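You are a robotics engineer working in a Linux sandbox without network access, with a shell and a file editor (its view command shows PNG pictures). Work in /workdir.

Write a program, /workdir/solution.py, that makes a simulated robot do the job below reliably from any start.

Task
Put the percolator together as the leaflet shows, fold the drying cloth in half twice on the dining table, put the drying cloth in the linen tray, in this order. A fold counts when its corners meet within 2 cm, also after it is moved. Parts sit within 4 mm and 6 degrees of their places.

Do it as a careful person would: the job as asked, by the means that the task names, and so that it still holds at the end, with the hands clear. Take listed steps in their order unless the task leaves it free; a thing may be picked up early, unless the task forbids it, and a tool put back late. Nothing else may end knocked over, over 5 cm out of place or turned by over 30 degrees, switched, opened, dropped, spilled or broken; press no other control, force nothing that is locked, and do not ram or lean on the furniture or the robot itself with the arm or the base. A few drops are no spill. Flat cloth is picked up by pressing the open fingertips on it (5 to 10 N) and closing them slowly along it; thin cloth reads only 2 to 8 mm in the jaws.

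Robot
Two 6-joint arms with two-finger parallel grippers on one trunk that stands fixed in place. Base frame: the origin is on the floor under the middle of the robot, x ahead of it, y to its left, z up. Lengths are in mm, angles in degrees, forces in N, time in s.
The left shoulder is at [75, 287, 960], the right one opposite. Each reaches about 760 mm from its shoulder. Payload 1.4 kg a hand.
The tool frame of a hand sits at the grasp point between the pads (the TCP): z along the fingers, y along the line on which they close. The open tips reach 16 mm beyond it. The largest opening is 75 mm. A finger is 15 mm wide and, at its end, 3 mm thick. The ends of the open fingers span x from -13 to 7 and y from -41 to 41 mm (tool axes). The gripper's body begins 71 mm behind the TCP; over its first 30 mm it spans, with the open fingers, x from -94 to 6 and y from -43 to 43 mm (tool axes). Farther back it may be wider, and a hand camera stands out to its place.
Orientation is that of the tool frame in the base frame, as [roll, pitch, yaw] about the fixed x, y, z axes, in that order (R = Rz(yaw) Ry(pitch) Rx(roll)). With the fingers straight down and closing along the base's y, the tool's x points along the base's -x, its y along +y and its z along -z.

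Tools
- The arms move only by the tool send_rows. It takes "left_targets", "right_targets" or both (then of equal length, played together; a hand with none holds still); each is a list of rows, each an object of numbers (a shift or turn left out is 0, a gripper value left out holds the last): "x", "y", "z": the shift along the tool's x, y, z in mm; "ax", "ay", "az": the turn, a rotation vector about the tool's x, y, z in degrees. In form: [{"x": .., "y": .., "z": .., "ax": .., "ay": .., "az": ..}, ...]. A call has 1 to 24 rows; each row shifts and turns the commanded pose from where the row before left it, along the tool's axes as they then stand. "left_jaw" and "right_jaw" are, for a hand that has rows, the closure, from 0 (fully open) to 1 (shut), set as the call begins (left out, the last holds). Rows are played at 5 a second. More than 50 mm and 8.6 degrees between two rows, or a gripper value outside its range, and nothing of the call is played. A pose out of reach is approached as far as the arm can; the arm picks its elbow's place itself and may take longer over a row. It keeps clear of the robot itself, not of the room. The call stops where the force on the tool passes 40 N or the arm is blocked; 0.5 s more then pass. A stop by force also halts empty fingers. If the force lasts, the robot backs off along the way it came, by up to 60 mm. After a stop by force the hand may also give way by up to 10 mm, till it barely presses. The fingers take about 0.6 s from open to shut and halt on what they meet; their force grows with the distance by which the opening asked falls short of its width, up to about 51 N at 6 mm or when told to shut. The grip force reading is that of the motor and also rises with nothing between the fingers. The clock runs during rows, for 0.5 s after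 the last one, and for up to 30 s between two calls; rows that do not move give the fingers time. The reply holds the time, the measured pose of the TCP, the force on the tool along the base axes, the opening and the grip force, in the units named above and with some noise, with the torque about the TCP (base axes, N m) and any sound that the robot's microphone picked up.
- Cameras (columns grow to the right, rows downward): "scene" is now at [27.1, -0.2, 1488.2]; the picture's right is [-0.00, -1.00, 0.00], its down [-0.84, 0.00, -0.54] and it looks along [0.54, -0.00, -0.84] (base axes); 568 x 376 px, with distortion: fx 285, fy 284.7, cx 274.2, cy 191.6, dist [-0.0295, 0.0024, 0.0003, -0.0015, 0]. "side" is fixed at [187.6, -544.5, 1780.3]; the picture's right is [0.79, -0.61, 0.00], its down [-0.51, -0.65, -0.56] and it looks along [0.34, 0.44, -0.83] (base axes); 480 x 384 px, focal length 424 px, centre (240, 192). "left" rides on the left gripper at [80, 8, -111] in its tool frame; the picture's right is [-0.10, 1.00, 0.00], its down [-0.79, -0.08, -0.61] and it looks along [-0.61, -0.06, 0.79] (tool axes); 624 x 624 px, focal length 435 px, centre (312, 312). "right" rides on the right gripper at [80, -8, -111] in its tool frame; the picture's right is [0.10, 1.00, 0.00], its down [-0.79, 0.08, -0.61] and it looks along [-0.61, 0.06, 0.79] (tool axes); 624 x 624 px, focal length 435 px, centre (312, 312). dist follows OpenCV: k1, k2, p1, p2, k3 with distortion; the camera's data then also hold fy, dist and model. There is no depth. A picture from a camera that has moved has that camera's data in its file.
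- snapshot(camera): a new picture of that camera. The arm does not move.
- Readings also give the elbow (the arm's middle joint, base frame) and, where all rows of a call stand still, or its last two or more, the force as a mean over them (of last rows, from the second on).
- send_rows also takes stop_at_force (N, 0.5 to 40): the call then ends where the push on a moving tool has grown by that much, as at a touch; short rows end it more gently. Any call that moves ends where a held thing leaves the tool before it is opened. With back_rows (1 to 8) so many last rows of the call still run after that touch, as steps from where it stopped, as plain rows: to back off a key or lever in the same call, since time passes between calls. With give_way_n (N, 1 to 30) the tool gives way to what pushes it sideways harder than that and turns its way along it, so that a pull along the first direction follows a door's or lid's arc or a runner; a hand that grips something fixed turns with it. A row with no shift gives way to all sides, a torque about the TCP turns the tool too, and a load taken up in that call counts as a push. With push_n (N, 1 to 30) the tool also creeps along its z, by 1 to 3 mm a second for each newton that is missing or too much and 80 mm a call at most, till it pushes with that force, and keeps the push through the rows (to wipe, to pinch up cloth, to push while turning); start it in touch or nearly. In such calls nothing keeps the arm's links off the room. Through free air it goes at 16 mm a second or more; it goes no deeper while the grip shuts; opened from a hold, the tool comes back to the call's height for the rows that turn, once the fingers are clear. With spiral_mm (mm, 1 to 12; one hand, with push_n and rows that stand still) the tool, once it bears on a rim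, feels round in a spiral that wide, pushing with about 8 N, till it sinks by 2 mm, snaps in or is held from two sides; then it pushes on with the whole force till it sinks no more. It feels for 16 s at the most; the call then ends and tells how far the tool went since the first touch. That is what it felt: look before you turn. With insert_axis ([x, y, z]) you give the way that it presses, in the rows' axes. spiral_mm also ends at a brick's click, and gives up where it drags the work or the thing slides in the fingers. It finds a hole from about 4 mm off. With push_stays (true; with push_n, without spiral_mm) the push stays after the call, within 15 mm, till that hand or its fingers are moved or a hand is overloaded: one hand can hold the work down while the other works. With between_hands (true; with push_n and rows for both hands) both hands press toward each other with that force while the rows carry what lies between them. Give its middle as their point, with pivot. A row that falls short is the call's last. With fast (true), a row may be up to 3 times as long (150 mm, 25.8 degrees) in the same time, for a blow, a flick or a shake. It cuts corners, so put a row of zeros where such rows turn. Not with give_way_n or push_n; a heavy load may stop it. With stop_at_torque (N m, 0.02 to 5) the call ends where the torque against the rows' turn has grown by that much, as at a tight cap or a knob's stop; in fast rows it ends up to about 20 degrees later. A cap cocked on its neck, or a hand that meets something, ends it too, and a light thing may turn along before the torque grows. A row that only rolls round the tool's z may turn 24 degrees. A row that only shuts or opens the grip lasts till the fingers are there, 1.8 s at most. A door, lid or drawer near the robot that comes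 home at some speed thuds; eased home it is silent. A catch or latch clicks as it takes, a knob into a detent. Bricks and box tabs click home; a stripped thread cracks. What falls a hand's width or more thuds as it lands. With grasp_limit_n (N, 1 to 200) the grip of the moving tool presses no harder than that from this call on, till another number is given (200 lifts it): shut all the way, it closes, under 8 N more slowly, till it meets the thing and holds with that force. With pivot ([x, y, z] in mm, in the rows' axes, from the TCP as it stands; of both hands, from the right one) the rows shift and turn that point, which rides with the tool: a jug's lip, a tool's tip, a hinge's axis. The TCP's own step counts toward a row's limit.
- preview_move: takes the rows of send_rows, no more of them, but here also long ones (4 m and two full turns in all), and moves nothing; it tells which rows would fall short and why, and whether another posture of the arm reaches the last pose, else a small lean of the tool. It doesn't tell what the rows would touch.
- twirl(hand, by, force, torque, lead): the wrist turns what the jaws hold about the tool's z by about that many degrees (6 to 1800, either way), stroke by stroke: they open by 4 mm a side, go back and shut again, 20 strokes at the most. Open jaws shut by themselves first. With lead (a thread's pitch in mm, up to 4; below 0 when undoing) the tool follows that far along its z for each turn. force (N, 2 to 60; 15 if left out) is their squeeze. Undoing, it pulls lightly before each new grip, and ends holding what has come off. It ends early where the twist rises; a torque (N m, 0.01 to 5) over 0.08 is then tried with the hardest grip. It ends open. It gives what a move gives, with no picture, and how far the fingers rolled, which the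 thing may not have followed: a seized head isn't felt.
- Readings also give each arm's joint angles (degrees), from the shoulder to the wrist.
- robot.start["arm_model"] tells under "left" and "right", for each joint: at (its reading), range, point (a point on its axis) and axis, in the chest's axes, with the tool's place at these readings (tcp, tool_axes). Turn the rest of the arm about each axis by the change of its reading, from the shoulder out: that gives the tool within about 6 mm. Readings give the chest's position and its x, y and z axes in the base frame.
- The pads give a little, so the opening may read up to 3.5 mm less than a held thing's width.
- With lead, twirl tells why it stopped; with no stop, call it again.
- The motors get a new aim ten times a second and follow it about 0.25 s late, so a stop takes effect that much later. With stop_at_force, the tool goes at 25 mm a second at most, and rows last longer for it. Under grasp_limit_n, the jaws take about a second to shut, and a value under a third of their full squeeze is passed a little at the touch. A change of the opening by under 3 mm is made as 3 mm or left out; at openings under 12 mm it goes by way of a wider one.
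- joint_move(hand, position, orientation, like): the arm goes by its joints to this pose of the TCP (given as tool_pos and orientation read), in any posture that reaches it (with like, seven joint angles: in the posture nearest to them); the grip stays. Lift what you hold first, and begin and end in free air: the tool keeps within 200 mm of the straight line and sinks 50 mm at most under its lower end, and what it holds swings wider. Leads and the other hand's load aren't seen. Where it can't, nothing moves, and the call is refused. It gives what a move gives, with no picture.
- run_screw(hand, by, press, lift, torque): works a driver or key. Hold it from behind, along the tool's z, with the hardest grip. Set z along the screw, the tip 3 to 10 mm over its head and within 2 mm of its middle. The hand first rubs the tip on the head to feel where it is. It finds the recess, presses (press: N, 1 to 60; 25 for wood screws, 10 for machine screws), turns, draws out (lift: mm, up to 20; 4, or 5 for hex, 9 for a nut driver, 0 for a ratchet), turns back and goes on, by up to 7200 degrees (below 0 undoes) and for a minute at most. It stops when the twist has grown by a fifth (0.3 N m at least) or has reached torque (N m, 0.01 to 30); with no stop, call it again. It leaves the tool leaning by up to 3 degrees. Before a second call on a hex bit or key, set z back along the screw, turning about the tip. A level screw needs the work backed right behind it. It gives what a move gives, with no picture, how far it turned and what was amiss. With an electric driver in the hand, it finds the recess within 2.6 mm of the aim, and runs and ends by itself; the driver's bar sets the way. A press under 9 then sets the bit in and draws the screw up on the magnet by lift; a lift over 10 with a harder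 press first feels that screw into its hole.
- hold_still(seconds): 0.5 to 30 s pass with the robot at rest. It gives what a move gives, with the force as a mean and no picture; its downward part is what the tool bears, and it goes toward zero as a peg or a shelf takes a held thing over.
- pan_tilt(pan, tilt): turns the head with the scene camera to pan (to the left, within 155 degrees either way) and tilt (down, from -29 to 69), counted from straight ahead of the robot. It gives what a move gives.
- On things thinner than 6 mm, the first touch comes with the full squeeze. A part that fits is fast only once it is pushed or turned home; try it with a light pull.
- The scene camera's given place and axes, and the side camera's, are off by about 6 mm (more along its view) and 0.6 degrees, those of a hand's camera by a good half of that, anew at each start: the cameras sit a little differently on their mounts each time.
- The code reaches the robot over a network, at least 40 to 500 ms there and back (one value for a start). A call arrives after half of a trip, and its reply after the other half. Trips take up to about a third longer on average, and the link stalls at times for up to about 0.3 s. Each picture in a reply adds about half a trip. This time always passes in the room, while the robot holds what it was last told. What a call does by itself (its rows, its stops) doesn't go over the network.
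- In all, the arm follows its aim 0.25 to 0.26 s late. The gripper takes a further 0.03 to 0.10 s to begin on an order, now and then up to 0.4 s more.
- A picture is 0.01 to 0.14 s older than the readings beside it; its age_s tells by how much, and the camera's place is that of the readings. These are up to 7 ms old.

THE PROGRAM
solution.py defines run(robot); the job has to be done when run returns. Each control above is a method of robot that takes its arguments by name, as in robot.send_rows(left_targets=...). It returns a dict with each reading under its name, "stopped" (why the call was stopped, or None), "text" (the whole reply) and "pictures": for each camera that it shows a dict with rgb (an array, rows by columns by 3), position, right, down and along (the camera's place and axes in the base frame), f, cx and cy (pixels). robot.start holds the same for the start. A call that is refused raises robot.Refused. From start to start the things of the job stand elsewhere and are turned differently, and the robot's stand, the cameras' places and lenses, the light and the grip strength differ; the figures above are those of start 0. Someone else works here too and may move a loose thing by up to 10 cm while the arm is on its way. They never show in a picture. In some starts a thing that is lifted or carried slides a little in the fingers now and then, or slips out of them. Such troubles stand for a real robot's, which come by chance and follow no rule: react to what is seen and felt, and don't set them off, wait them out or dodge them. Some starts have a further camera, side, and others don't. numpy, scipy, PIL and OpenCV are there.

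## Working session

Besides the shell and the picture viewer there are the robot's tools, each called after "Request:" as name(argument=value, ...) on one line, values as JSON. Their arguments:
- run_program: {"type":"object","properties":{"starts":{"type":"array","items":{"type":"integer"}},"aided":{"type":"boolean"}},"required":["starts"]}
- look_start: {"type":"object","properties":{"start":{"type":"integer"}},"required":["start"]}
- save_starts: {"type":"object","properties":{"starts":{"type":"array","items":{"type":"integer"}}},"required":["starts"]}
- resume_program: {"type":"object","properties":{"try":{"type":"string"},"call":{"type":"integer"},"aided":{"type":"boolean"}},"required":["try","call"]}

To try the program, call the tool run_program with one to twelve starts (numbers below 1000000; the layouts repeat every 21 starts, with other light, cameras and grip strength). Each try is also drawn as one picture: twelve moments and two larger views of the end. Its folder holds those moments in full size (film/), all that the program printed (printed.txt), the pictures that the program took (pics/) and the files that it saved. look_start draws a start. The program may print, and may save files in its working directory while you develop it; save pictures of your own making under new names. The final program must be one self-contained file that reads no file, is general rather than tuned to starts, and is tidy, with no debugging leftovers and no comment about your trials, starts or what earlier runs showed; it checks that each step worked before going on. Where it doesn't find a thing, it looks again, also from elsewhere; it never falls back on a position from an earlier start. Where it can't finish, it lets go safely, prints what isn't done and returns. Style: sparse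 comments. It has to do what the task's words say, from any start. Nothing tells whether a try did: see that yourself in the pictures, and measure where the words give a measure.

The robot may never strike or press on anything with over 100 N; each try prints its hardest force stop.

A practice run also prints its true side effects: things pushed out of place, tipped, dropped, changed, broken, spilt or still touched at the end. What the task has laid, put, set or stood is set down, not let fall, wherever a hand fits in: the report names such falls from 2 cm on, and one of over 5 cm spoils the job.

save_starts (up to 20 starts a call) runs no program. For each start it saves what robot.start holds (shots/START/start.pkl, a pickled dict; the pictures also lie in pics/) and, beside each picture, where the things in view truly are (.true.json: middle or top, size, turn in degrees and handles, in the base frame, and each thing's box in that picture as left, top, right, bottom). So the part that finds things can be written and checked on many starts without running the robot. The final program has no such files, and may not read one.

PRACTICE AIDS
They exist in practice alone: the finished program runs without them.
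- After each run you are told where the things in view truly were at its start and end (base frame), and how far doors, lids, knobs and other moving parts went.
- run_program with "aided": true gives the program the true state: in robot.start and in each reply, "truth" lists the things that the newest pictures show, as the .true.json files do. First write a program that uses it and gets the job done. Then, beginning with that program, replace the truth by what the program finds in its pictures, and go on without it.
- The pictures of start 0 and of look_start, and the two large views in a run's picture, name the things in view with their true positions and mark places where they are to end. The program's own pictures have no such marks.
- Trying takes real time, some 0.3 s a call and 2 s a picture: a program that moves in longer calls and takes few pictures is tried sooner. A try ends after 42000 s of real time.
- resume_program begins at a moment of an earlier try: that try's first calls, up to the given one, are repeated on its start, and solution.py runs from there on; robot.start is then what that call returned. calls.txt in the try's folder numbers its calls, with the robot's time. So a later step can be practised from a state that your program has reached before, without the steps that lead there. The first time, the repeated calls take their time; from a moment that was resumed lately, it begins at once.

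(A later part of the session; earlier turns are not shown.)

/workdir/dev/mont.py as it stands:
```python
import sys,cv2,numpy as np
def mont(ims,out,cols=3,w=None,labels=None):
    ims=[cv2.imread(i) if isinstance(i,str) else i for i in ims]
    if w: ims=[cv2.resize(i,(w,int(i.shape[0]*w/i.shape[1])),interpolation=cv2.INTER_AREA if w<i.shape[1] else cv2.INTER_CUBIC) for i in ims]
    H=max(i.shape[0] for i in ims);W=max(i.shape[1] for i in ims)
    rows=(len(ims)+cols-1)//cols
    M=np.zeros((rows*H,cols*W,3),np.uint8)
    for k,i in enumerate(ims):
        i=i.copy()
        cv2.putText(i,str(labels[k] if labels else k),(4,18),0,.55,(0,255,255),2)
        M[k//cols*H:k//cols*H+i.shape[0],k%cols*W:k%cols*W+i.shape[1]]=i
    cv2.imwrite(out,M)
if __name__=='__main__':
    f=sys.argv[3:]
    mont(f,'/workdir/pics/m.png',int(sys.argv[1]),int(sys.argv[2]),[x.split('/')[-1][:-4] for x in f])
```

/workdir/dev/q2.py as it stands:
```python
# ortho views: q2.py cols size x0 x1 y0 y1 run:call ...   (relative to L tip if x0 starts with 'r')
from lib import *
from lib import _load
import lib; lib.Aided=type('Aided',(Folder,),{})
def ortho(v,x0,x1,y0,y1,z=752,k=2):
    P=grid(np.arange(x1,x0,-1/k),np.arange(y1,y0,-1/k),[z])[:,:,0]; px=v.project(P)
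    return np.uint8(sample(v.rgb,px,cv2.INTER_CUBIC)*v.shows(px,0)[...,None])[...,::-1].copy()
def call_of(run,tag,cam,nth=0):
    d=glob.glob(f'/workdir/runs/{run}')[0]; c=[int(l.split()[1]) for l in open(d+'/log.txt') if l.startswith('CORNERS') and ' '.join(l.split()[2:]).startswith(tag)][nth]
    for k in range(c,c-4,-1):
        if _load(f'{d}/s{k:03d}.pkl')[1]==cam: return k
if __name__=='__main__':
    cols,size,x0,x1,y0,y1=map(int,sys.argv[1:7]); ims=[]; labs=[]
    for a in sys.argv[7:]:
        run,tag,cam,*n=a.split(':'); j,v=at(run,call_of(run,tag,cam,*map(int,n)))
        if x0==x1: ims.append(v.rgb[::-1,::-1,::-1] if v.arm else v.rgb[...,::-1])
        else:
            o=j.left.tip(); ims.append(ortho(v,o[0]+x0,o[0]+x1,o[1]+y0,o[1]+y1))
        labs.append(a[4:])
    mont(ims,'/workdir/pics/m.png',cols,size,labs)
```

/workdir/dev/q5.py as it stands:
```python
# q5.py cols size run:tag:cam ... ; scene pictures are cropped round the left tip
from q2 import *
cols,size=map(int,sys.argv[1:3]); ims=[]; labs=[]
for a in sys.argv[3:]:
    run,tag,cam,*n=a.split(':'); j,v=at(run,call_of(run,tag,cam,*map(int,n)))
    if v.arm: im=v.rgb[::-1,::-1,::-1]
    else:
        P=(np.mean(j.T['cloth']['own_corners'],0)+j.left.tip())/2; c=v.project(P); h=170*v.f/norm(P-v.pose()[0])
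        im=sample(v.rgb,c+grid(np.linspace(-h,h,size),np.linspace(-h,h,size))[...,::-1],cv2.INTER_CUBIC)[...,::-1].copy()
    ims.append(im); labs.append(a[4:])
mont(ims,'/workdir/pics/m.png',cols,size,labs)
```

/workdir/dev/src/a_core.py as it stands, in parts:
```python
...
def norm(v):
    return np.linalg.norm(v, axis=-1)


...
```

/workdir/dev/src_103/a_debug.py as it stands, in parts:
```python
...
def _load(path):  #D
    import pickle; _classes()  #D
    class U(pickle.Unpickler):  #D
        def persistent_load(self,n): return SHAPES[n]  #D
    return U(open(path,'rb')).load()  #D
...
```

View /workdir/pics/m.png

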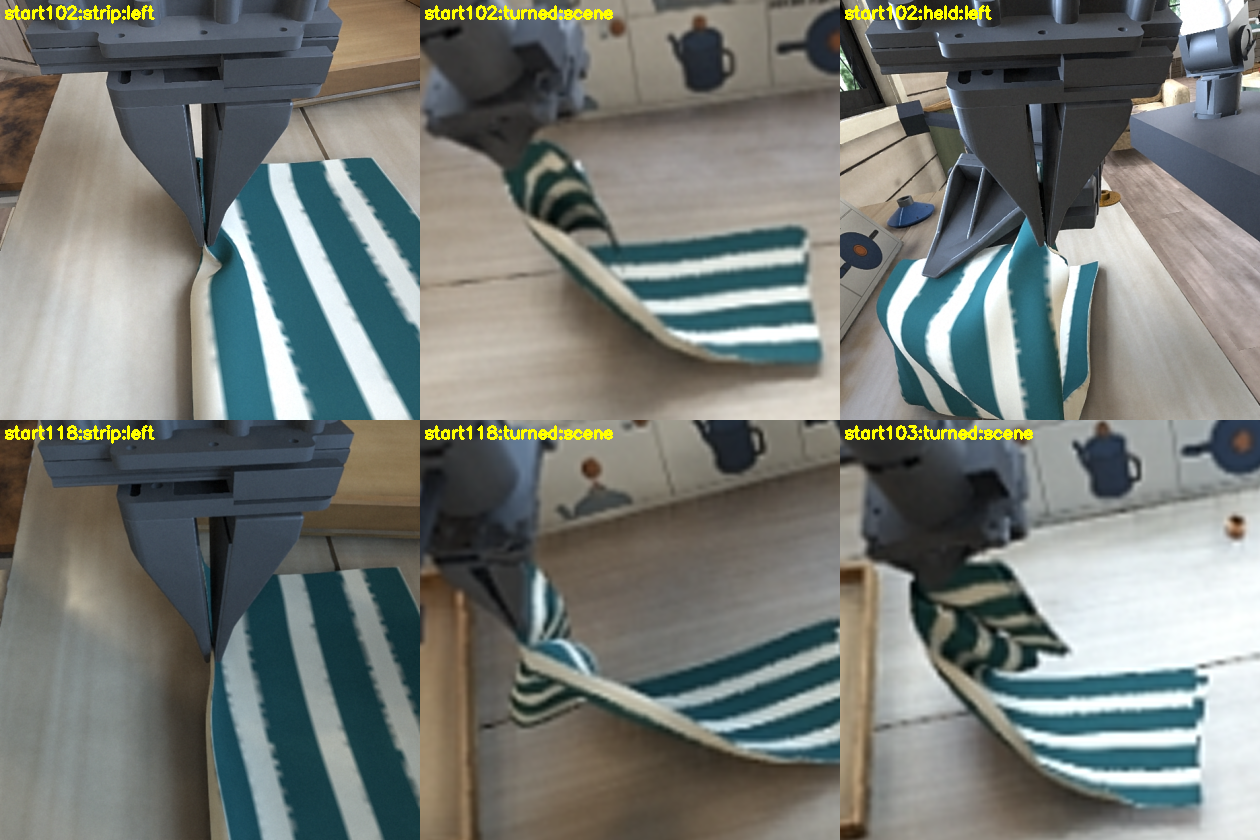

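```bash
cd /workdir && cat dev/src/d_drive.py dev/src/c_room.py
```

```text
def between(start, goal, step, turn=7.5, count=1):
    """Poses along the straight way to the goal, at most a step and a turn apart."""
    swing = rotvec(goal[1] @ start[1].T)
    count = max(count, int(max(norm(goal[0] - start[0]) / step, norm(swing) / DEG / turn)) + 1)
    return [(start[0] + (goal[0] - start[0]) * k / count, rot(swing * k / count) @ start[1]) for k in range(1, count + 1)]


class Driver:
    """Moves the arms in true coordinates and takes the pictures."""

    def __init__(self, robot):
        self.robot, self.belief = robot, Belief()
        self.room = Room(self.belief)
        self.room.arms = self.arms = {side: Arm(side, robot.start, self.belief) for side in ("left", "right")}
        self.left, self.right, self.parts = self.arms["left"], self.arms["right"], self.room.parts
        self.cloth = Cloth("cloth", self.belief)
        self.fingers = {side: Fingers(arm) for side, arm in self.arms.items()}

    def take(self, reply, moved=()):
        cut_short = reply["stopped"] or "short" in reply["text"]
        for arm in self.arms.values():
            arm.read(reply)
            if cut_short and arm in moved:
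                arm.aim = arm.p, arm.R
        self.reply = reply; _LOG[2] += 1  #D
        if "short" in reply["text"]: LOG("SHORT", " | ".join(l for l in reply["text"].splitlines() if "short" in l)[:600])  #D
        if reply["stopped"]: LOG("STOP", reply["stopped"])  #D
        LOG("   t", reply["time"], *[(a.side[0], a.pose()[0].round(1), (a.p - a.aim[0]).round(1), a.force, a.width) for a in moved], level=2)  #D
        return reply["stopped"]

    def play(self, paths, rest=1, **options):
        """Send the arms through these poses, given as the readings count; says why they stopped, if they did."""
        count, rows = max(map(len, paths.values())) + rest, {}
        for arm, path in paths.items():
            path = [arm.aim] + list(path)
            path += path[-1:] * (count + 1 - len(path))
            rows[arm] = [(dict(zip(("x", "y", "z", "ax", "ay", "az"),
                                   map(float, np.r_[(b[0] - a[0]) @ a[1], rotvec(a[1].T @ b[1]) / DEG]))), b)
                         for a, b in zip(path, path[1:])]
        for k in range(0, count, 24):
            for arm in rows:
                arm.aim = rows[arm][k:k + 24][-1][1]
            targets = {arm.side + "_targets": [row for row, _ in rows[arm][k:k + 24]] for arm in rows}
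            stopped = self.take(self.robot.send_rows(**targets, **options), rows)
            if stopped:
                return stopped
        return None

    def glide(self, arm, p, R, step=30.0, **options):
        """Straight to a true pose."""
        return self.play({arm: between(arm.aim, arm.reading_for(p, R), step)}, **options)

    def nudge(self, arm, shift, turn=np.zeros(3), step=20.0, via=(), **options):
        """Shift the commanded pose, by way of points given from the end."""
        end, R, path = arm.aim[0] + shift, rot(turn) @ arm.aim[1], [arm.aim]
        for offset in [*via, 0]:
            path += between(path[-1], (end + offset, R), step)
        return self.play({arm: path[1:]}, **options)

    def settle(self, arm, p, R, within=1.0, tries=4):
        for _ in range(tries):
            now_p, now_R = arm.pose()
            turn = rotvec(R @ now_R.T)
            if norm(p - now_p) < within and norm(turn) < within * DEG or self.nudge(arm, p - now_p, turn):
                return

    def travel(self, arm, p, R, lever=200.0):
        """To a true pose by a clear way."""
        qs = self.room.route(arm, arm.solve(p, R, lever)[0])
        poses, path, step = list(zip(*arm.chain(qs)[:2])), [arm.aim], 32 if arm.load else 45
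        for pose, after in zip(poses, poses[1:] + [None]):
            if after is None or len(between(path[-1], after, step)) > 1:
                path += between(path[-1], pose, step + 3, 8.3)
        stopped = self.play({arm: path[1:]}, rest=2)
        if stopped:
            raise Trouble(f"the {arm.side} arm was stopped on its way: {stopped}")
        if norm(arm.aim[0] - arm.p) > 7 or norm(rotvec(arm.aim[1] @ arm.R.T)) > 2.5 * DEG:
            LOG("RESYNC", arm.aim[0] - arm.p, rotvec(arm.aim[1] @ arm.R.T) / DEG)  #D
            arm.aim = arm.p, arm.R

    def park(self, arm):
        p = np.array([190, -520 * arm.mirror, 1020.0])
        if norm(arm.pose()[0] - p) > 30:
            self.travel(arm, p, facing(-55 * arm.mirror, 5))

    def jaws(self, arm, width, rest=3, **options):
        return self.play({arm: []}, rest, **{arm.side + "_jaw": float(np.clip(1 - width / 75, 0, 1))}, **options)

    def view(self, camera):
        reply = self.robot.snapshot(camera=camera)
        NOTE(reply); STATE(self, camera, reply["pictures"][camera])  #D
        return View(reply["pictures"][camera], camera, self.belief, self.arms.get(camera))

    def covers(self, view):
        things = [part for part in self.parts.values() if part.known] + [self.room.leaflet, self.fingers.get(view.name)]
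        return [thing for thing in things if thing]

    def calibrate(self, arm):
        """Find how the hand's camera sits, from its own fingers."""
        for width in (75, 24, 48):
            self.jaws(arm, width, rest=5)
            view = self.view(arm.side)
            match = track(view, [self.fingers[arm.side]], [])
            LOG("calibrate", arm.side, match, self.belief[arm.side + " mount"])  #D


def box_distance(points, middle, half, yaw=0.0):
    beyond = np.abs((points - middle) @ rot(UP * yaw * DEG)) - half
    return norm(np.maximum(beyond, 0)) + np.minimum(beyond.max(-1), 0)


def hand_balls(arm, width):
    """Balls (x, y, z, radius) that outline a hand in its tool frame."""
    balls = []
    for z, side in itertools.product(np.r_[16:-50:-4, -57, -63, -69], (-1, 1)):
        thick, far = (np.interp(z, Fingers.DEPTHS, v) for v in (Fingers.THICKNESS, Fingers.FAR_SIDE))
        corners = [(5.4, thick), (far, 0), (far, thick)] + [(5.4, 0), (far / 3, thick), (far / 1.5, thick)] * int(z % 12 == 4 or z < -50)
        balls += [(x, side * (width / 2 + y), z, 0) for x, y in corners]
    balls += [(x, y, -76, 10) for x in (-86, -65, -44, -23, -2) for y in (-36, -12, 12, 36)]
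    balls += [(x, y, -102, 16) for x in (-80, -44, -8) for y in (-30, 30)]
    balls += [(-44, 0, -125, 36), (-44, 0, -165, 36), (5, 0, -130, 13), (30, 0, -130, 13), (55, 0, -130, 13)]
    return np.array(balls + [(87, -9 * arm.mirror, -123, 20)])


class Room:
    """What stands about, for keeping the arms clear of it."""

    def __init__(self, belief):
        self.parts = {name: Part(name, belief) for name in SHAPES}
        self.arms = {}
        self.pot_yaw, self.leaflet, self.tray = 0.0, None, Tray("tray", belief)

    def standing(self):
        return [part for part in self.parts.values() if part.known and not isinstance(part.carrier, Arm)]

    def distance(self, points, skip=()):
        """From these points to the nearest thing other than the table."""
        gaps = [box_distance(points, [0, 0, 600], [162, 470, 268])]
        for part in self.standing():
            if part not in skip:
                p, R = part.pose()
                gaps.append(part.shape.distance((points - p) @ R))
        if self.parts["pot"].known:
            x, y, z = np.moveaxis((points - self.parts["pot"].at()) @ rot(UP * self.pot_yaw * DEG), -1, 0)
            wings = np.hypot(np.maximum(np.abs(x) - 85, 0), np.maximum(np.abs(z - 68) - 39, 0))
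            gaps.append(np.hypot(np.hypot(wings, np.maximum(52 - np.abs(x), 0)), y) - 8)
        if self.leaflet:
            gaps.append(self.leaflet.distance(points))
        if self.tray.known and self.tray not in skip:
            p, R = self.tray.pose()
            gaps.append(box_distance(points, p, np.r_[Tray.HALF, Tray.HEIGHT], heading(R[:, 0])))
        return np.min(gaps, 0)

    def balls(self, arm, q, width=None, load=True):
        """Centres and radii of the balls that outline an arm and its load, for a batch of joint angles."""
        p, R, axes, joints = arm.true_chain(q)
        balls = hand_balls(arm, arm.width if width is None else width)
        if load and arm.load:
            (tool_p, tool_R), (load_p, load_R) = arm.pose(), arm.load.pose()
            skin = np.array([r * level(yaw) + z * UP for r, z in arm.load.shape.section if z == 0 or r > 20
                             for yaw in range(0, 360, 45)])
            balls = np.vstack([balls, np.c_[(skin @ load_R.T + load_p - tool_p) @ tool_R, np.zeros(len(skin))]])
        links = np.concatenate([joints[..., 3:5, :], joints[..., 4:5, :] - 25 * axes[..., 4:5, :] * arm.mirror,
                                (joints[..., 2:3, :] + 2 * joints[..., 3:4, :]) / 3], -2)
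        centres = np.concatenate([balls[:, :3] @ R.swapaxes(-1, -2) + p[..., None, :], links], -2)
        return centres, np.r_[balls[:, 3], 45, 38, 38, 42]

    def clearance(self, arm, q, width=None, skip=(), load=True, table=0.0):
        """Least gap between an arm and all else; the fingers' gap to the table counts as greater by `table`."""
        centres, radii = self.balls(arm, q, width, load)
        gaps = np.minimum(self.distance(centres, skip), centres[..., 2] - TABLE + table * (radii == 0)) - radii
        gaps = np.minimum(gaps, norm((centres - arm.base)[..., :2]) - radii - 32 + np.maximum(centres[..., 2] - 1050, 0))
        other = self.arms["left" if arm.side == "right" else "right"]
        theirs, their_radii = self.balls(other, other.q)
        big, their_big = radii > 15, their_radii > 15
        apart = norm(centres[..., big, None, :] - theirs[their_big]) - radii[big, None] - their_radii[their_big]
        return np.minimum(gaps.min(-1), apart.min((-1, -2)) - 25)

    def route(self, arm, goal, margin=20.0):
        """Joint angles from here to the goal, by way of raised poses where the direct way is not clear."""
        ends, stops = np.array([arm.q, goal]), []
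        for q in ends:
            p, R = arm.true_chain(q)[:2]
            inward = unit((arm.base - p) * [1, 1, 0])
            shifts = [up * UP + back * inward for up in (30, 70, 120, 180, 250) for back in (0, 50, 120)]
            stops.append([q] + list(arm.solve(p + np.array(shifts), R, lever=25)[0]))
        allowed = np.minimum(self.clearance(arm, ends) - 0.5, margin)
        tips, known = arm.true_chain(ends)[0], {}

        def leg(a, b):
            if (a, b) not in known:
                first, last = stops[a[0]][a[1]], stops[b[0]][b[1]]
                qs = np.linspace(first, last, int(np.abs(last - first).max() / 0.03) + 2)
                away = norm(arm.true_chain(qs)[0][:, None] - tips)
                wanted = np.minimum((allowed + 0.25 * np.maximum(away - 25, 0)).min(1), margin)
                known[a, b] = (self.clearance(arm, qs) - wanted).min(), qs
            return known[a, b]

        places = [arm.true_chain(np.array(qs))[0] for qs in stops]
        ways = sorted(itertools.product(range(len(stops[0])), repeat=2), key=lambda w: norm(
            np.diff([tips[0], places[0][w[0]], places[1][w[1]], tips[1]], axis=0)).sum())
        best = -np.inf, None
        for i, j in ways:
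            legs, worst = [((0, 0), (0, i)), ((1, j), (1, 0)), ((0, i), (1, j))], np.inf
            for a, b in legs:
                worst = min(worst, leg(a, b)[0]) if worst > best[0] else worst
            if worst > best[0]:
                best = worst, np.vstack([leg(*legs[k])[1] for k in (0, 2, 1)])
            if worst >= 0:
                break
        LOG("route", i, j, round(best[0], 1), allowed)  #D
        if best[0] < -0.8 * margin:
            raise Trouble(f"no clear way for the {arm.side} arm")
        return best[1]
```

```bash
cd /workdir && for d in runs/099_* runs/100_* runs/103_* runs/105_*3; do grep -q "left off" $d/log.txt || continue; echo -n "$(basename $d): "; grep -E "^lying|^held|SHORT|CORNERS [0-9]+ (left off|folded)" $d/log.txt | awk '/^lying/{f=1} f{print} /folded/{exit}' | sed -E 's/CORNERS [0-9]+ //; s/spread //; s/ L \[.*//; s/ 43 .*//; s/, / /g; s/ hang.*//; s/SHORT (left|right).*\(row [0-9]+: /S \1 /; s/  */ /g; s/\(1 is.*short by//; s/\.[0-9]+//g' | tr '\n' '|' | cut -c1-330; echo; done
```

```text
099_start66: lying [432 15 750. ] 83|held [ 21. 0. -12] 2 [ 22 2 -13] [ 21 1 -13]|left off 24 O [431. 19. 3.] rel [[-7 -11 -2] [-2 -7 21] [-2 -6 21]]|folded 14 O [431. 19. 3.] rel [[-7 -12 -2] [-3 -12 -1] [0 -10 2]]|

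099_start69: lying [467 -0 750. ] 85|held [ 26. 0. -16] 2 [21 11 -9] [ 22 -5 -14]|left off 33 O [467. 1. 3.] rel [[-4 -9 -2] [-6 2 15] [-5 5 28]]|folded 10 O [467. 1. 3.] rel [[-4 -9 -2] [-3 1 1] [-3 -5 5]]|

099_start73: lying [435 57 750. ] 84|held [ 26. 0. -17.] 2 [ 22 12 -14] [ 24 1 -18]|left off 25 O [436. 58. 3.] rel [[-3 -8 -2] [-5 -1 15] [-4 -3 22]]|folded 9 O [434. 56. 3.] rel [[-3 -8 -2] [-2 -2 1] [-1 -7 2]]|

099_start76: lying [ 426 -122 750. ] 81|held [7 0. 3. ] 2 [ -4 3 -57] [ 3 -0 -28]|held [ 16. 0. -35] 2 [ 21 7 -41] [ 26 -1 -19]|left off 45 O [ 430. -124. 2.] rel [[-8 -4 -1] [1 -7 43] [12 7 32]]|folded 31 O [ 430. -125. 1.] rel [[-8 -3 0] [18 -17 0] [23 0 2]]|

099_start79: lying [458 -56 750. ] 85|held [ 26. 0. -18] 2 [ 26 1 -12] [ 25 1 -18]|left off 26 O [459. -54. 3.] rel [[-3 -9 -2] [-3 0 18] [-5 -3 23]]|folded 10 O [458. -56. 3.] rel [[-3 -9 -2] [-2 -3 0] [1 -6 2]]|

099_start82: lying [ 486 -129 750. ] 85|held [ 18 0. -11] 2 [21. 4 -6] [ 21 3 -14]|left off 24 O [ 485. -124. 3.] rel [[-7 -12 -2] [0 -7 14] [-3 -12 20]]|folded 15 O [ 485. -124. 3.] rel [[-7 -12 -2] [1 -10 1] [2 -15 2]]|

100_start104: lying [ 474 -104 750. ] 84|held [ 28. 0. -21] 2 [ 25 8 -15] [ 25 -1 -22]|left off 29 O [ 475. -104. 3.] rel [[-2 -8 -2] [-4 2 17] [-5 0 26]]|folded 10 O [ 476. -103. 3.] rel [[-3 -9 -2] [-2 -1 1] [-2 -8 2]]|

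100_start88: lying [441 -47 750. ] 87|held [ 28 0. -23. ] 2 [ 24 7 -15] [ 24 -2 -22]|left off 30 O [442. -45. 3.] rel [[-3 -10 -2] [-5 4 18] [-5 0 26]]|folded 13 O [442. -45. 3.] rel [[-3 -10 -2] [-2 3 1] [0 -4 3]]|

100_start93: lying [433 7 750. ] 84|held [ 25 0. -15. ] 2 [ 27 2 -11] [ 28 0 -17]|left off 28 O [434. 7. 3.] rel [[-3 -10 -2] [-3 1 20] [-4 -2 25]]|folded 11 O [434. 7. 3.] rel [[-3 -10 -2] [-5 -5 1] [0 -7 3]]|

100_start94: lying [437. 58 750. ] 84|held [ 25 0. -26. ] 2 [ 25 4 -20] [ 23 2 -28]|left off 30 O [436. 60. 3.] rel [[-3 -7 -2] [-2 1 21] [-6 -3 28]]|folded 9 O [434. 58. 3.] rel [[-3 -7 -2] [4 -3 1] [4 -6 3]]|

100_start97: lying [ 434 -130 750. ] 84|held [ 23 0. -17] 2 [ 23 6 -10] [ 24 -0 -18]|left off 29 O [ 434. -135. 3.] rel [[-3 -8 -2] [-1 4 15] [0 1 25]]|folded 14 O [ 434. -135. 3.] rel [[-3 -8 -2] [3 4 1] [4 -3 2]]|

100_start99: lying [ 434 -129 750. ] 83|held [ 19. 0. -21] 2 [ 27 7 -17] [ 26 -3 -21]|left off 31 O [ 432. -127. 3.] rel [[-4 -8 -2] [6 -4 25] [5 -6 28]]|folded 18 O [ 432. -127. 2.] rel [[-4 -8 -1] [11 -7 2] [13 -9 4]]|

103_start100: lying [458 -68 750. ] 88|held [ 28. 0. -25] 2 [ 26 7 -18 ] [ 26 -2 -26]|left off 34 O [460. -69. 3.] rel [[-2 -9 -2] [-4 4 21] [-5 1 30]]|folded 11 O [460. -69. 3.] rel [[-2 -9 -2] [-2 1 1] [3 -1 3]]|

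103_start101: lying [482 -25. 750. ] 85|held [ 32. 0. -20] 2 [ 23 6 -16] [ 22 -8 -17]|left off 36 O [483. -23. 3.] rel [[-4 -9 -2] [-5 3 23] [-3 7 30]]|folded 10 O [483. -23. 3.] rel [[-4 -9 -2] [-4 -2 1] [-1 -4 2]]|

103_start118: lying [ 421 -144 750. ] 72|held [ 29. 0. -24] 2 [ 21 13 -19] [ 25 -5 -26]|left off 41 O [ 430. -138. 3.] rel [[10 -10 -2] [-17 -3 18] [-13 -4 32]]|folded 22 O [ 430. -138. 3.] rel [[10 -10 -2] [-12 -7 1] [-4 -8 2]]|

103_start120: lying [ 430 -127 750. ] 83|held [ 21. 0. -17] 2 [25 6 -9] [ 24 -5 -15]|left off 31 O [ 431. -125. 3.] rel [[-7 -9 -2] [5 3 21] [3 -1 26]]|folded 20 O [ 431. -124. 3.] rel [[-7 -10 -2] [9 1 1] [10 -5 2]]|

105_start103: lying [ 483 -112 750. ] 83|held [ 22 0. -27] 2 [ 22 3 -21] [ 21 0 -27]|left off 35 O [ 482. -112. 3.] rel [[-8 -12 -2] [-2 3 26] [-4 0 31]]|folded 16 O [ 482. -112. 3.] rel [[-8 -12 -2] [2 -3 1] [5 -5 3]]|
```

```bash
cd /workdir/dev && python3 q5.py 3 420 105_start102:pinched:left:1 105_start102:strip:left 105_start103:strip:left 100_start88:strip:left 100_start99:strip:left 103_start120:strip:left; cd ..; sed -n '/^centre/,/turned/p' runs/105_start102/log.txt | cut -c1-200 | grep -v "^  v\|^route" | tail -32
```

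```text
   t 115.3 l [455.1 144.5 783. ] [-1.9 -0.4  3. ] [ 0.6 -0.1  1.1] 40.0
   t 116.3 l [456.  144.1 783.9] [-2.4 -0.5  2.9] [-0.8  0.9  0.1] 40.0
centre 131.5 136.5 5.5
   t 117.3 r [ 422.8 -167.   782.4] [ 1.  -3.   1.2] [-0.5 -0.2  0.2] 42.7
   t 118.3 r [ 424.7 -165.5  784.7] [ 1.9 -2.4  1.9] [-1.  -0.9 -0.6] 42.7
   t 119.3 r [ 423.3 -166.1  782.5] [ 1.4 -2.3  0.4] [-0.3  0.7 -0.1] 42.7
   t 120.3 r [ 423.5 -165.9  782.8] [ 1.1 -2.1 -0.8] [ 0.8 -0.6  1. ] 42.7
   t 122.5 l [455.5 146.8 763.6] [ 22.9 -10.8  31.1] [-0.2 -0.2 10.9] 40.0 r [ 423.3 -165.3  766.6] [15.5  0.6 25.2] [ 0.4  0.8 11.1] 39.6
pressed [-1.12  2.68 -2.38] [-0.2 -0.2 10.9] tilt 0.5 [-0.41  0.92  0.64] [ 0.4  0.8 11.1] tilt -0.1
   t 124.2 l [455.5 146.8 763.7] [ 22.9 -10.8  31.2] [ 0.1 -0.6 10.4] 40.0 r [ 422.3 -165.9  766.7] [14.4  0.  25.3] [ 1.1  0.3 11.4] 21.1
   t 126.1 l [456.6 145.8 763.4] [ 24.  -11.8  30.9] [-0.5 -0.1 10.5] 20.6 r [ 422.3 -165.9  766.7] [14.4  0.  25.3] [ 0.1  1.4 11.8] 21.1
   t 128.5 l [456.9 145.6 763.4] [ 24.3 -11.9  30.9] [0.4 0.6 9.5] 1.9 r [ 421.4 -166.3  766.5] [13.5 -0.4 25.1] [-0.5  0.8 11.4] 2.0
pinched [ 0.28  1.3  -2.64] 1.9 [-2.52 -0.26  0.51] 2.0
CORNERS 80 pinched spread 473 O [ 544. -219.    1.] rel [[-235, 23, 0], [52, 399, 2], [-186, 423, 0]] 43 [-238, 24, -2] L [456. 145.  -3.] 1.9 R [ 422. -167.    0.] 2.0
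flanks [120.65 117.35 119.97 117.03] -0.35
   t 130.3 l [454.9 144.9 800.6] [-3.3 -3.4 -0.5] [ 0.4 -0.9  0.9] 1.9 r [ 420.2 -168.5  800.3] [ 2.3  0.5 -0.8] [-0.4  1.5 -0.1] 2.0
   t 132.1 l [452.9 145.7 904.9] [-5.4 -2.6 -1.2] [-0.5 -1.4  0. ] 1.9 r [ 421.1 -168.2  904.4] [ 3.2  0.7 -1.6] [-0.1  0.2 -1.1] 2.0
   t 133.8 l [511.6 138.7 909.6] [-3.8 -3.7  3.6] [-1.1 -1.3  0.2] 1.9 r [ 516.  -176.5  907.9] [1.1 1.  1.9] [ 0.   0.7 -0.4] 2.0
   t 135.4 l [443.3 139.2 871.5] [-1.9 -3.1  0.5] [-0.1 -1.3 -0.8] 1.9 r [ 447.1 -175.7  869.4] [ 2.1  1.7 -1.6] [ 0.4  0.6 -0.6] 2.0
   t 137.5 l [345.1 139.7 776.7] [-0.1 -2.6  1.9] [-0.3 -0.9  0.7] 1.9 r [ 350.  -176.1  775.6] [5.  1.3 0.5] [0.5 1.1 1.6] 2.0
   t 138.5 l [345.  139.1 775.8] [-0.3 -3.2  4. ] [-0.2 -1.5  1.3] 1.9 r [ 350.  -175.6  775.1] [5.  1.8 3. ] [-1.1  0.3  1.4] 2.0
   t 140.3 r [ 348.4 -177.5  774.7] [ 3.4 -0.1  2.6] [ 0.  -0.5 -0.3] 19.0
   t 141.7 r [ 344.7 -179.7  819.9] [ 0.  -1.9 -2. ] [ 0.   0.1 -0.2] 19.0
   t 146.4 r [ 250.1 -430.8 1000. ] [ 0.1 -1.1 -0.1] [ 0.2 -0.8  0.1] 19.0
CORNERS 90 strip spread 406 O [ 467. -208.    3.] rel [[-4, -4, -2], [-5, 402, 0], [-12, 396, -2]] 43 [-7, -6, -2] L [344. 140.   9.] 1.9 R [ 253. -431.  234.] 19.0
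   t 148.2 l [349.4 140.9 864.9] [-4.9  0.9 -1.2] [ 0.5 -1.4 -0.1] 1.9
   t 150.7 l [382.4 140.2 943.3] [-2.1  0.3  2.4] [-0.5  0.3  0.1] 1.9
   t 153.5 l [413.2 120.1 948.3] [-1.2  0.3  2.3] [ 0.5 -0.8  0.3] 1.9
   t 155.7 l [427.2 100.7 940. ] [-2.3  1.  -1.2] [ 0.3 -0.9 -0.3] 1.9
   t 157.1 l [428.2 105.5 947.8] [-2.2  0.3 -0.4] [ 1.1 -0.6 -0.2] 1.9
flap [ 459.16 -129.51  750.  ] 4.0 0.89
CORNERS 96 turned spread 222 O [ 455. -132.    3.] rel [[-5, -5, -2], [-97, 160, 114], [-83, 160, 108]] 43 [14, 0, -6] L [427. 100. 183.] 1.9 R [ 253. -431.  234.] 19.0
```

View /workdir/pics/m.png

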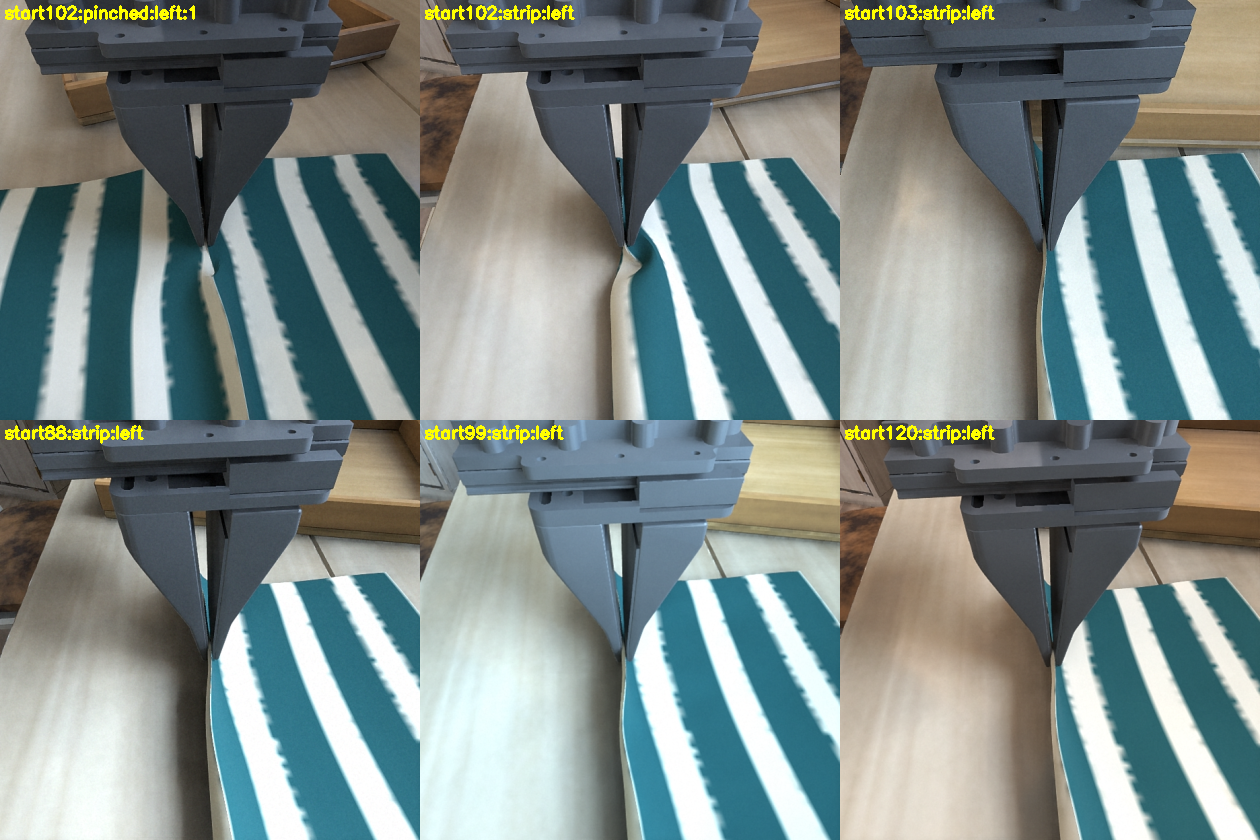

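```bash
cd /workdir/dev && cat > q21.py <<'EOF'
# when did things move? q21.py run...
from lib import *
from lib import _load
for run in sys.argv[1:]:
    d=f'/workdir/runs/{run}'; last={}
    for f in sorted(glob.glob(d+'/s[0-9]*.pkl')):
        st,cam,pic,T=_load(f)
        for n in ('pot',):
            if n in T and 'centre' in T[n]:
                c=np.array(T[n]['centre'][:2])
                if n in last and norm(c-last[n][0])>0.5: print(run,n,'between',last[n][1],f[-7:-4],last[n][0],c)
                last[n]=c,f[-7:-4]
    print(run,'last',last)
EOF
python3 q21.py 105_start102 105_start118 105_start103; cd ..; grep -n "" runs/105_start102/log.txt | sed -n '/turned/,$p' | grep -v " v[0-9]" | cut -c1-210 | head -50
```

```text
105_start102 last {'pot': (array([ 437., -325.]), '111')}
105_start118 last {'pot': (array([ 439., -365.]), '137')}
105_start103 last {'pot': (array([ 526., -344.]), '179')}
192:CORNERS 96 turned spread 222 O [ 455. -132.    3.] rel [[-5, -5, -2], [-97, 160, 114], [-83, 160, 108]] 43 [14, 0, -6] L [427. 100. 183.] 1.9 R [ 253. -431.  234.] 19.0
193:lying [ 457.09 -133.79  750.  ] 92.63 hang [-61.82 -72.87 -68.66]
194:KEEP turned call 96
195:   t 159.1 r [ 250.1 -430.6 1000.8] [-0.  -0.8  0.7] [-0.4 -0.6  1. ] 74.6
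196:route 0 3 20.6 [20. 20.]
197:   t 163.6 r [409.8 -60.  865.1] [ 0.9 -3.7 -0.8] [-0.5 -0.2 -0.1] 74.6
198:   t 166.2 r [425.9  29.1 855.8] [ 1.3 -3.3 -0.2] [-0.5 -0.9  0.4] 74.6
199:   t 167.2 r [424.7  32.7 855.6] [ 1.6 -3.  -0.6] [-1.  -0.5 -0.3] 74.6
200:   t 169.3 r [425.6  32.9 856.2] [ 2.5 -2.8 -0. ] [-0.6 -0.3  0.3] 29.9
201:   t 175.9 r [425.6  33.  856.2] [ 2.4 -2.7  0.1] [-0.3  1.  -0.3] 0.0
202:   t 177.5 r [425.9  33.2 856.5] [ 2.8 -2.5  0.3] [ 0.7 -1.   0.6] 74.6
203:   t 179.1 r [417.8 -19.2 855.9] [ 2.3 -0.3 -2.2] [ 0.5  0.1 -0.4] 74.6
204:   t 181.3 r [429.4  48.3 858. ] [ 1.7 -1.7 -0. ] [-0.6 -0.6  0.3] 74.6
205:   t 182.4 r [428.1  50.1 858.1] [ 2.2 -1.7 -0.1] [ 0.4 -1.2  0.5] 74.6
206:   t 185.1 r [428.3  50.  857.6] [ 2.4 -1.8 -0.5] [ 0.   0.5 -0.1] 30.4
207:   t 187.7 r [428.3  50.  857.6] [ 2.5 -1.8 -0.5] [ 0.5  0.5 -0.3] 3.4
208:   t 189.7 l [373.4  60.4 939.1] [-2.3  3.  -3.5] [ 0.9  0.  -1.1] 1.9 r [433.    8.1 858.7] [-0.9  1.5  0.6] [-0.2  0.7  0.2] 3.4
209:   t 192.2 l [353.7  56.6 919.1] [ -7.3   6.4 -10.3] [ 0.3 -1.3 -3.2] 1.9 r [429.9   8.6 882. ] [ 7.9  6.  18.6] [-0.7 -0.8  4.2] 3.4
210:CORNERS 111 held spread 235 O [ 443. -144.    3.] rel [[-6, -3, -2], [-37, 211, 91], [-24, 194, 99]] 43 [13, -17, 8] L [356.  48. 155.] 1.9 R [436.  21. 125.] 3.4
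211:held [28.5  0.  -9.5] 3.4 [-48.47   4.2   38.79] [-29.27   5.67  26.5 ]
212:   t 194.0 l [330.3  33.2 895.7] [-0.9  2.1 -1.1] [ 0.9 -0.8 -0.1] 1.9 r [419.3 -12.  866.4] [-0.4 -1.9 -5. ] [-0.3  0.3 -0.6] 3.4
213:   t 195.7 l [325.5 -22.9 859.2] [-1.4  1.3 -0.8] [0.2 0.9 0.1] 1.9 r [423.7 -64.9 846.2] [ 0.8 -0.4 -2. ] [0.2 0.4 0.2] 3.4
214:   t 197.3 l [327.  -66.9 809.6] [-2.1  2.3 -0.5] [0.3 1.  0.9] 1.9 r [ 426.1 -111.1  802.6] [ 1.8 -1.1  0.5] [ 0.4 -0.2  0.5] 3.4
215:   t 198.6 l [328.7 -87.5 783.6] [-1.2  1.7  1.5] [0.1 0.9 0.5] 1.9 r [ 426.6 -130.5  779.8] [ 1.9 -0.6  1.8] [0.3 0.3 0.9] 3.4
216:GAVE UP the fingers do not hold the cloth
217:   t 200.4 l [328.7 -87.5 783.8] [-1.2  1.7  1.7] [0.2 0.5 0.3] 19.7
218:   t 202.2 l [296.5 -65.4 826.5] [-2.   1.5 -2.4] [ 0.5 -0.4 -1. ] 19.7
219:   t 203.6 l [297.1 -65.3 864.5] [-1.6  1.3 -4.3] [ 1.6 -0.4 -1. ] 19.7
220:   t 210.0 r [ 426.7 -131.1  779.2] [ 1.9 -1.2  1.3] [-0.2 -0.1  0.5] 20.4
221:SHORT right hand out of reach, approached as far as the arm can: row 4 (row 4: joint 6 at its end (1 is at the shoulder); short by 11.0 mm and 0.0 degrees)
222:   t 211.4 r [ 414.8 -153.4  804.3] [0. 0. 0.] [-1.3  0.8  0.6] 20.4
223:   t 212.8 r [ 413.9 -152.4  844.1] [-0.7  1.1 -0.1] [ 0.   0.1 -0.1] 20.4
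224:route 0 0 25.9 [20. 20.]
225:   t 218.3 l [ 244.4  519.4 1000.7] [2.8 1.7 1.5] [-0.6 -0.7 -0.9] 19.7
226:   t 219.9 l [ 191.5  520.8 1021. ] [1.6 0.7 1.1] [ 0.  -0.4 -0.2] 19.7
227:route 8 0 0.5 [11.57 20.  ]
228:   t 225.7 r [ 304.4 -445.7  980. ] [-0.5  1.6  2.5] [-0.3 -0.5  0.3] 20.4
229:   t 229.3 r [ 188.3 -518.8 1022.4] [-1.6  1.2  2.4] [ 0.   1.  -0.6] 20.4
```

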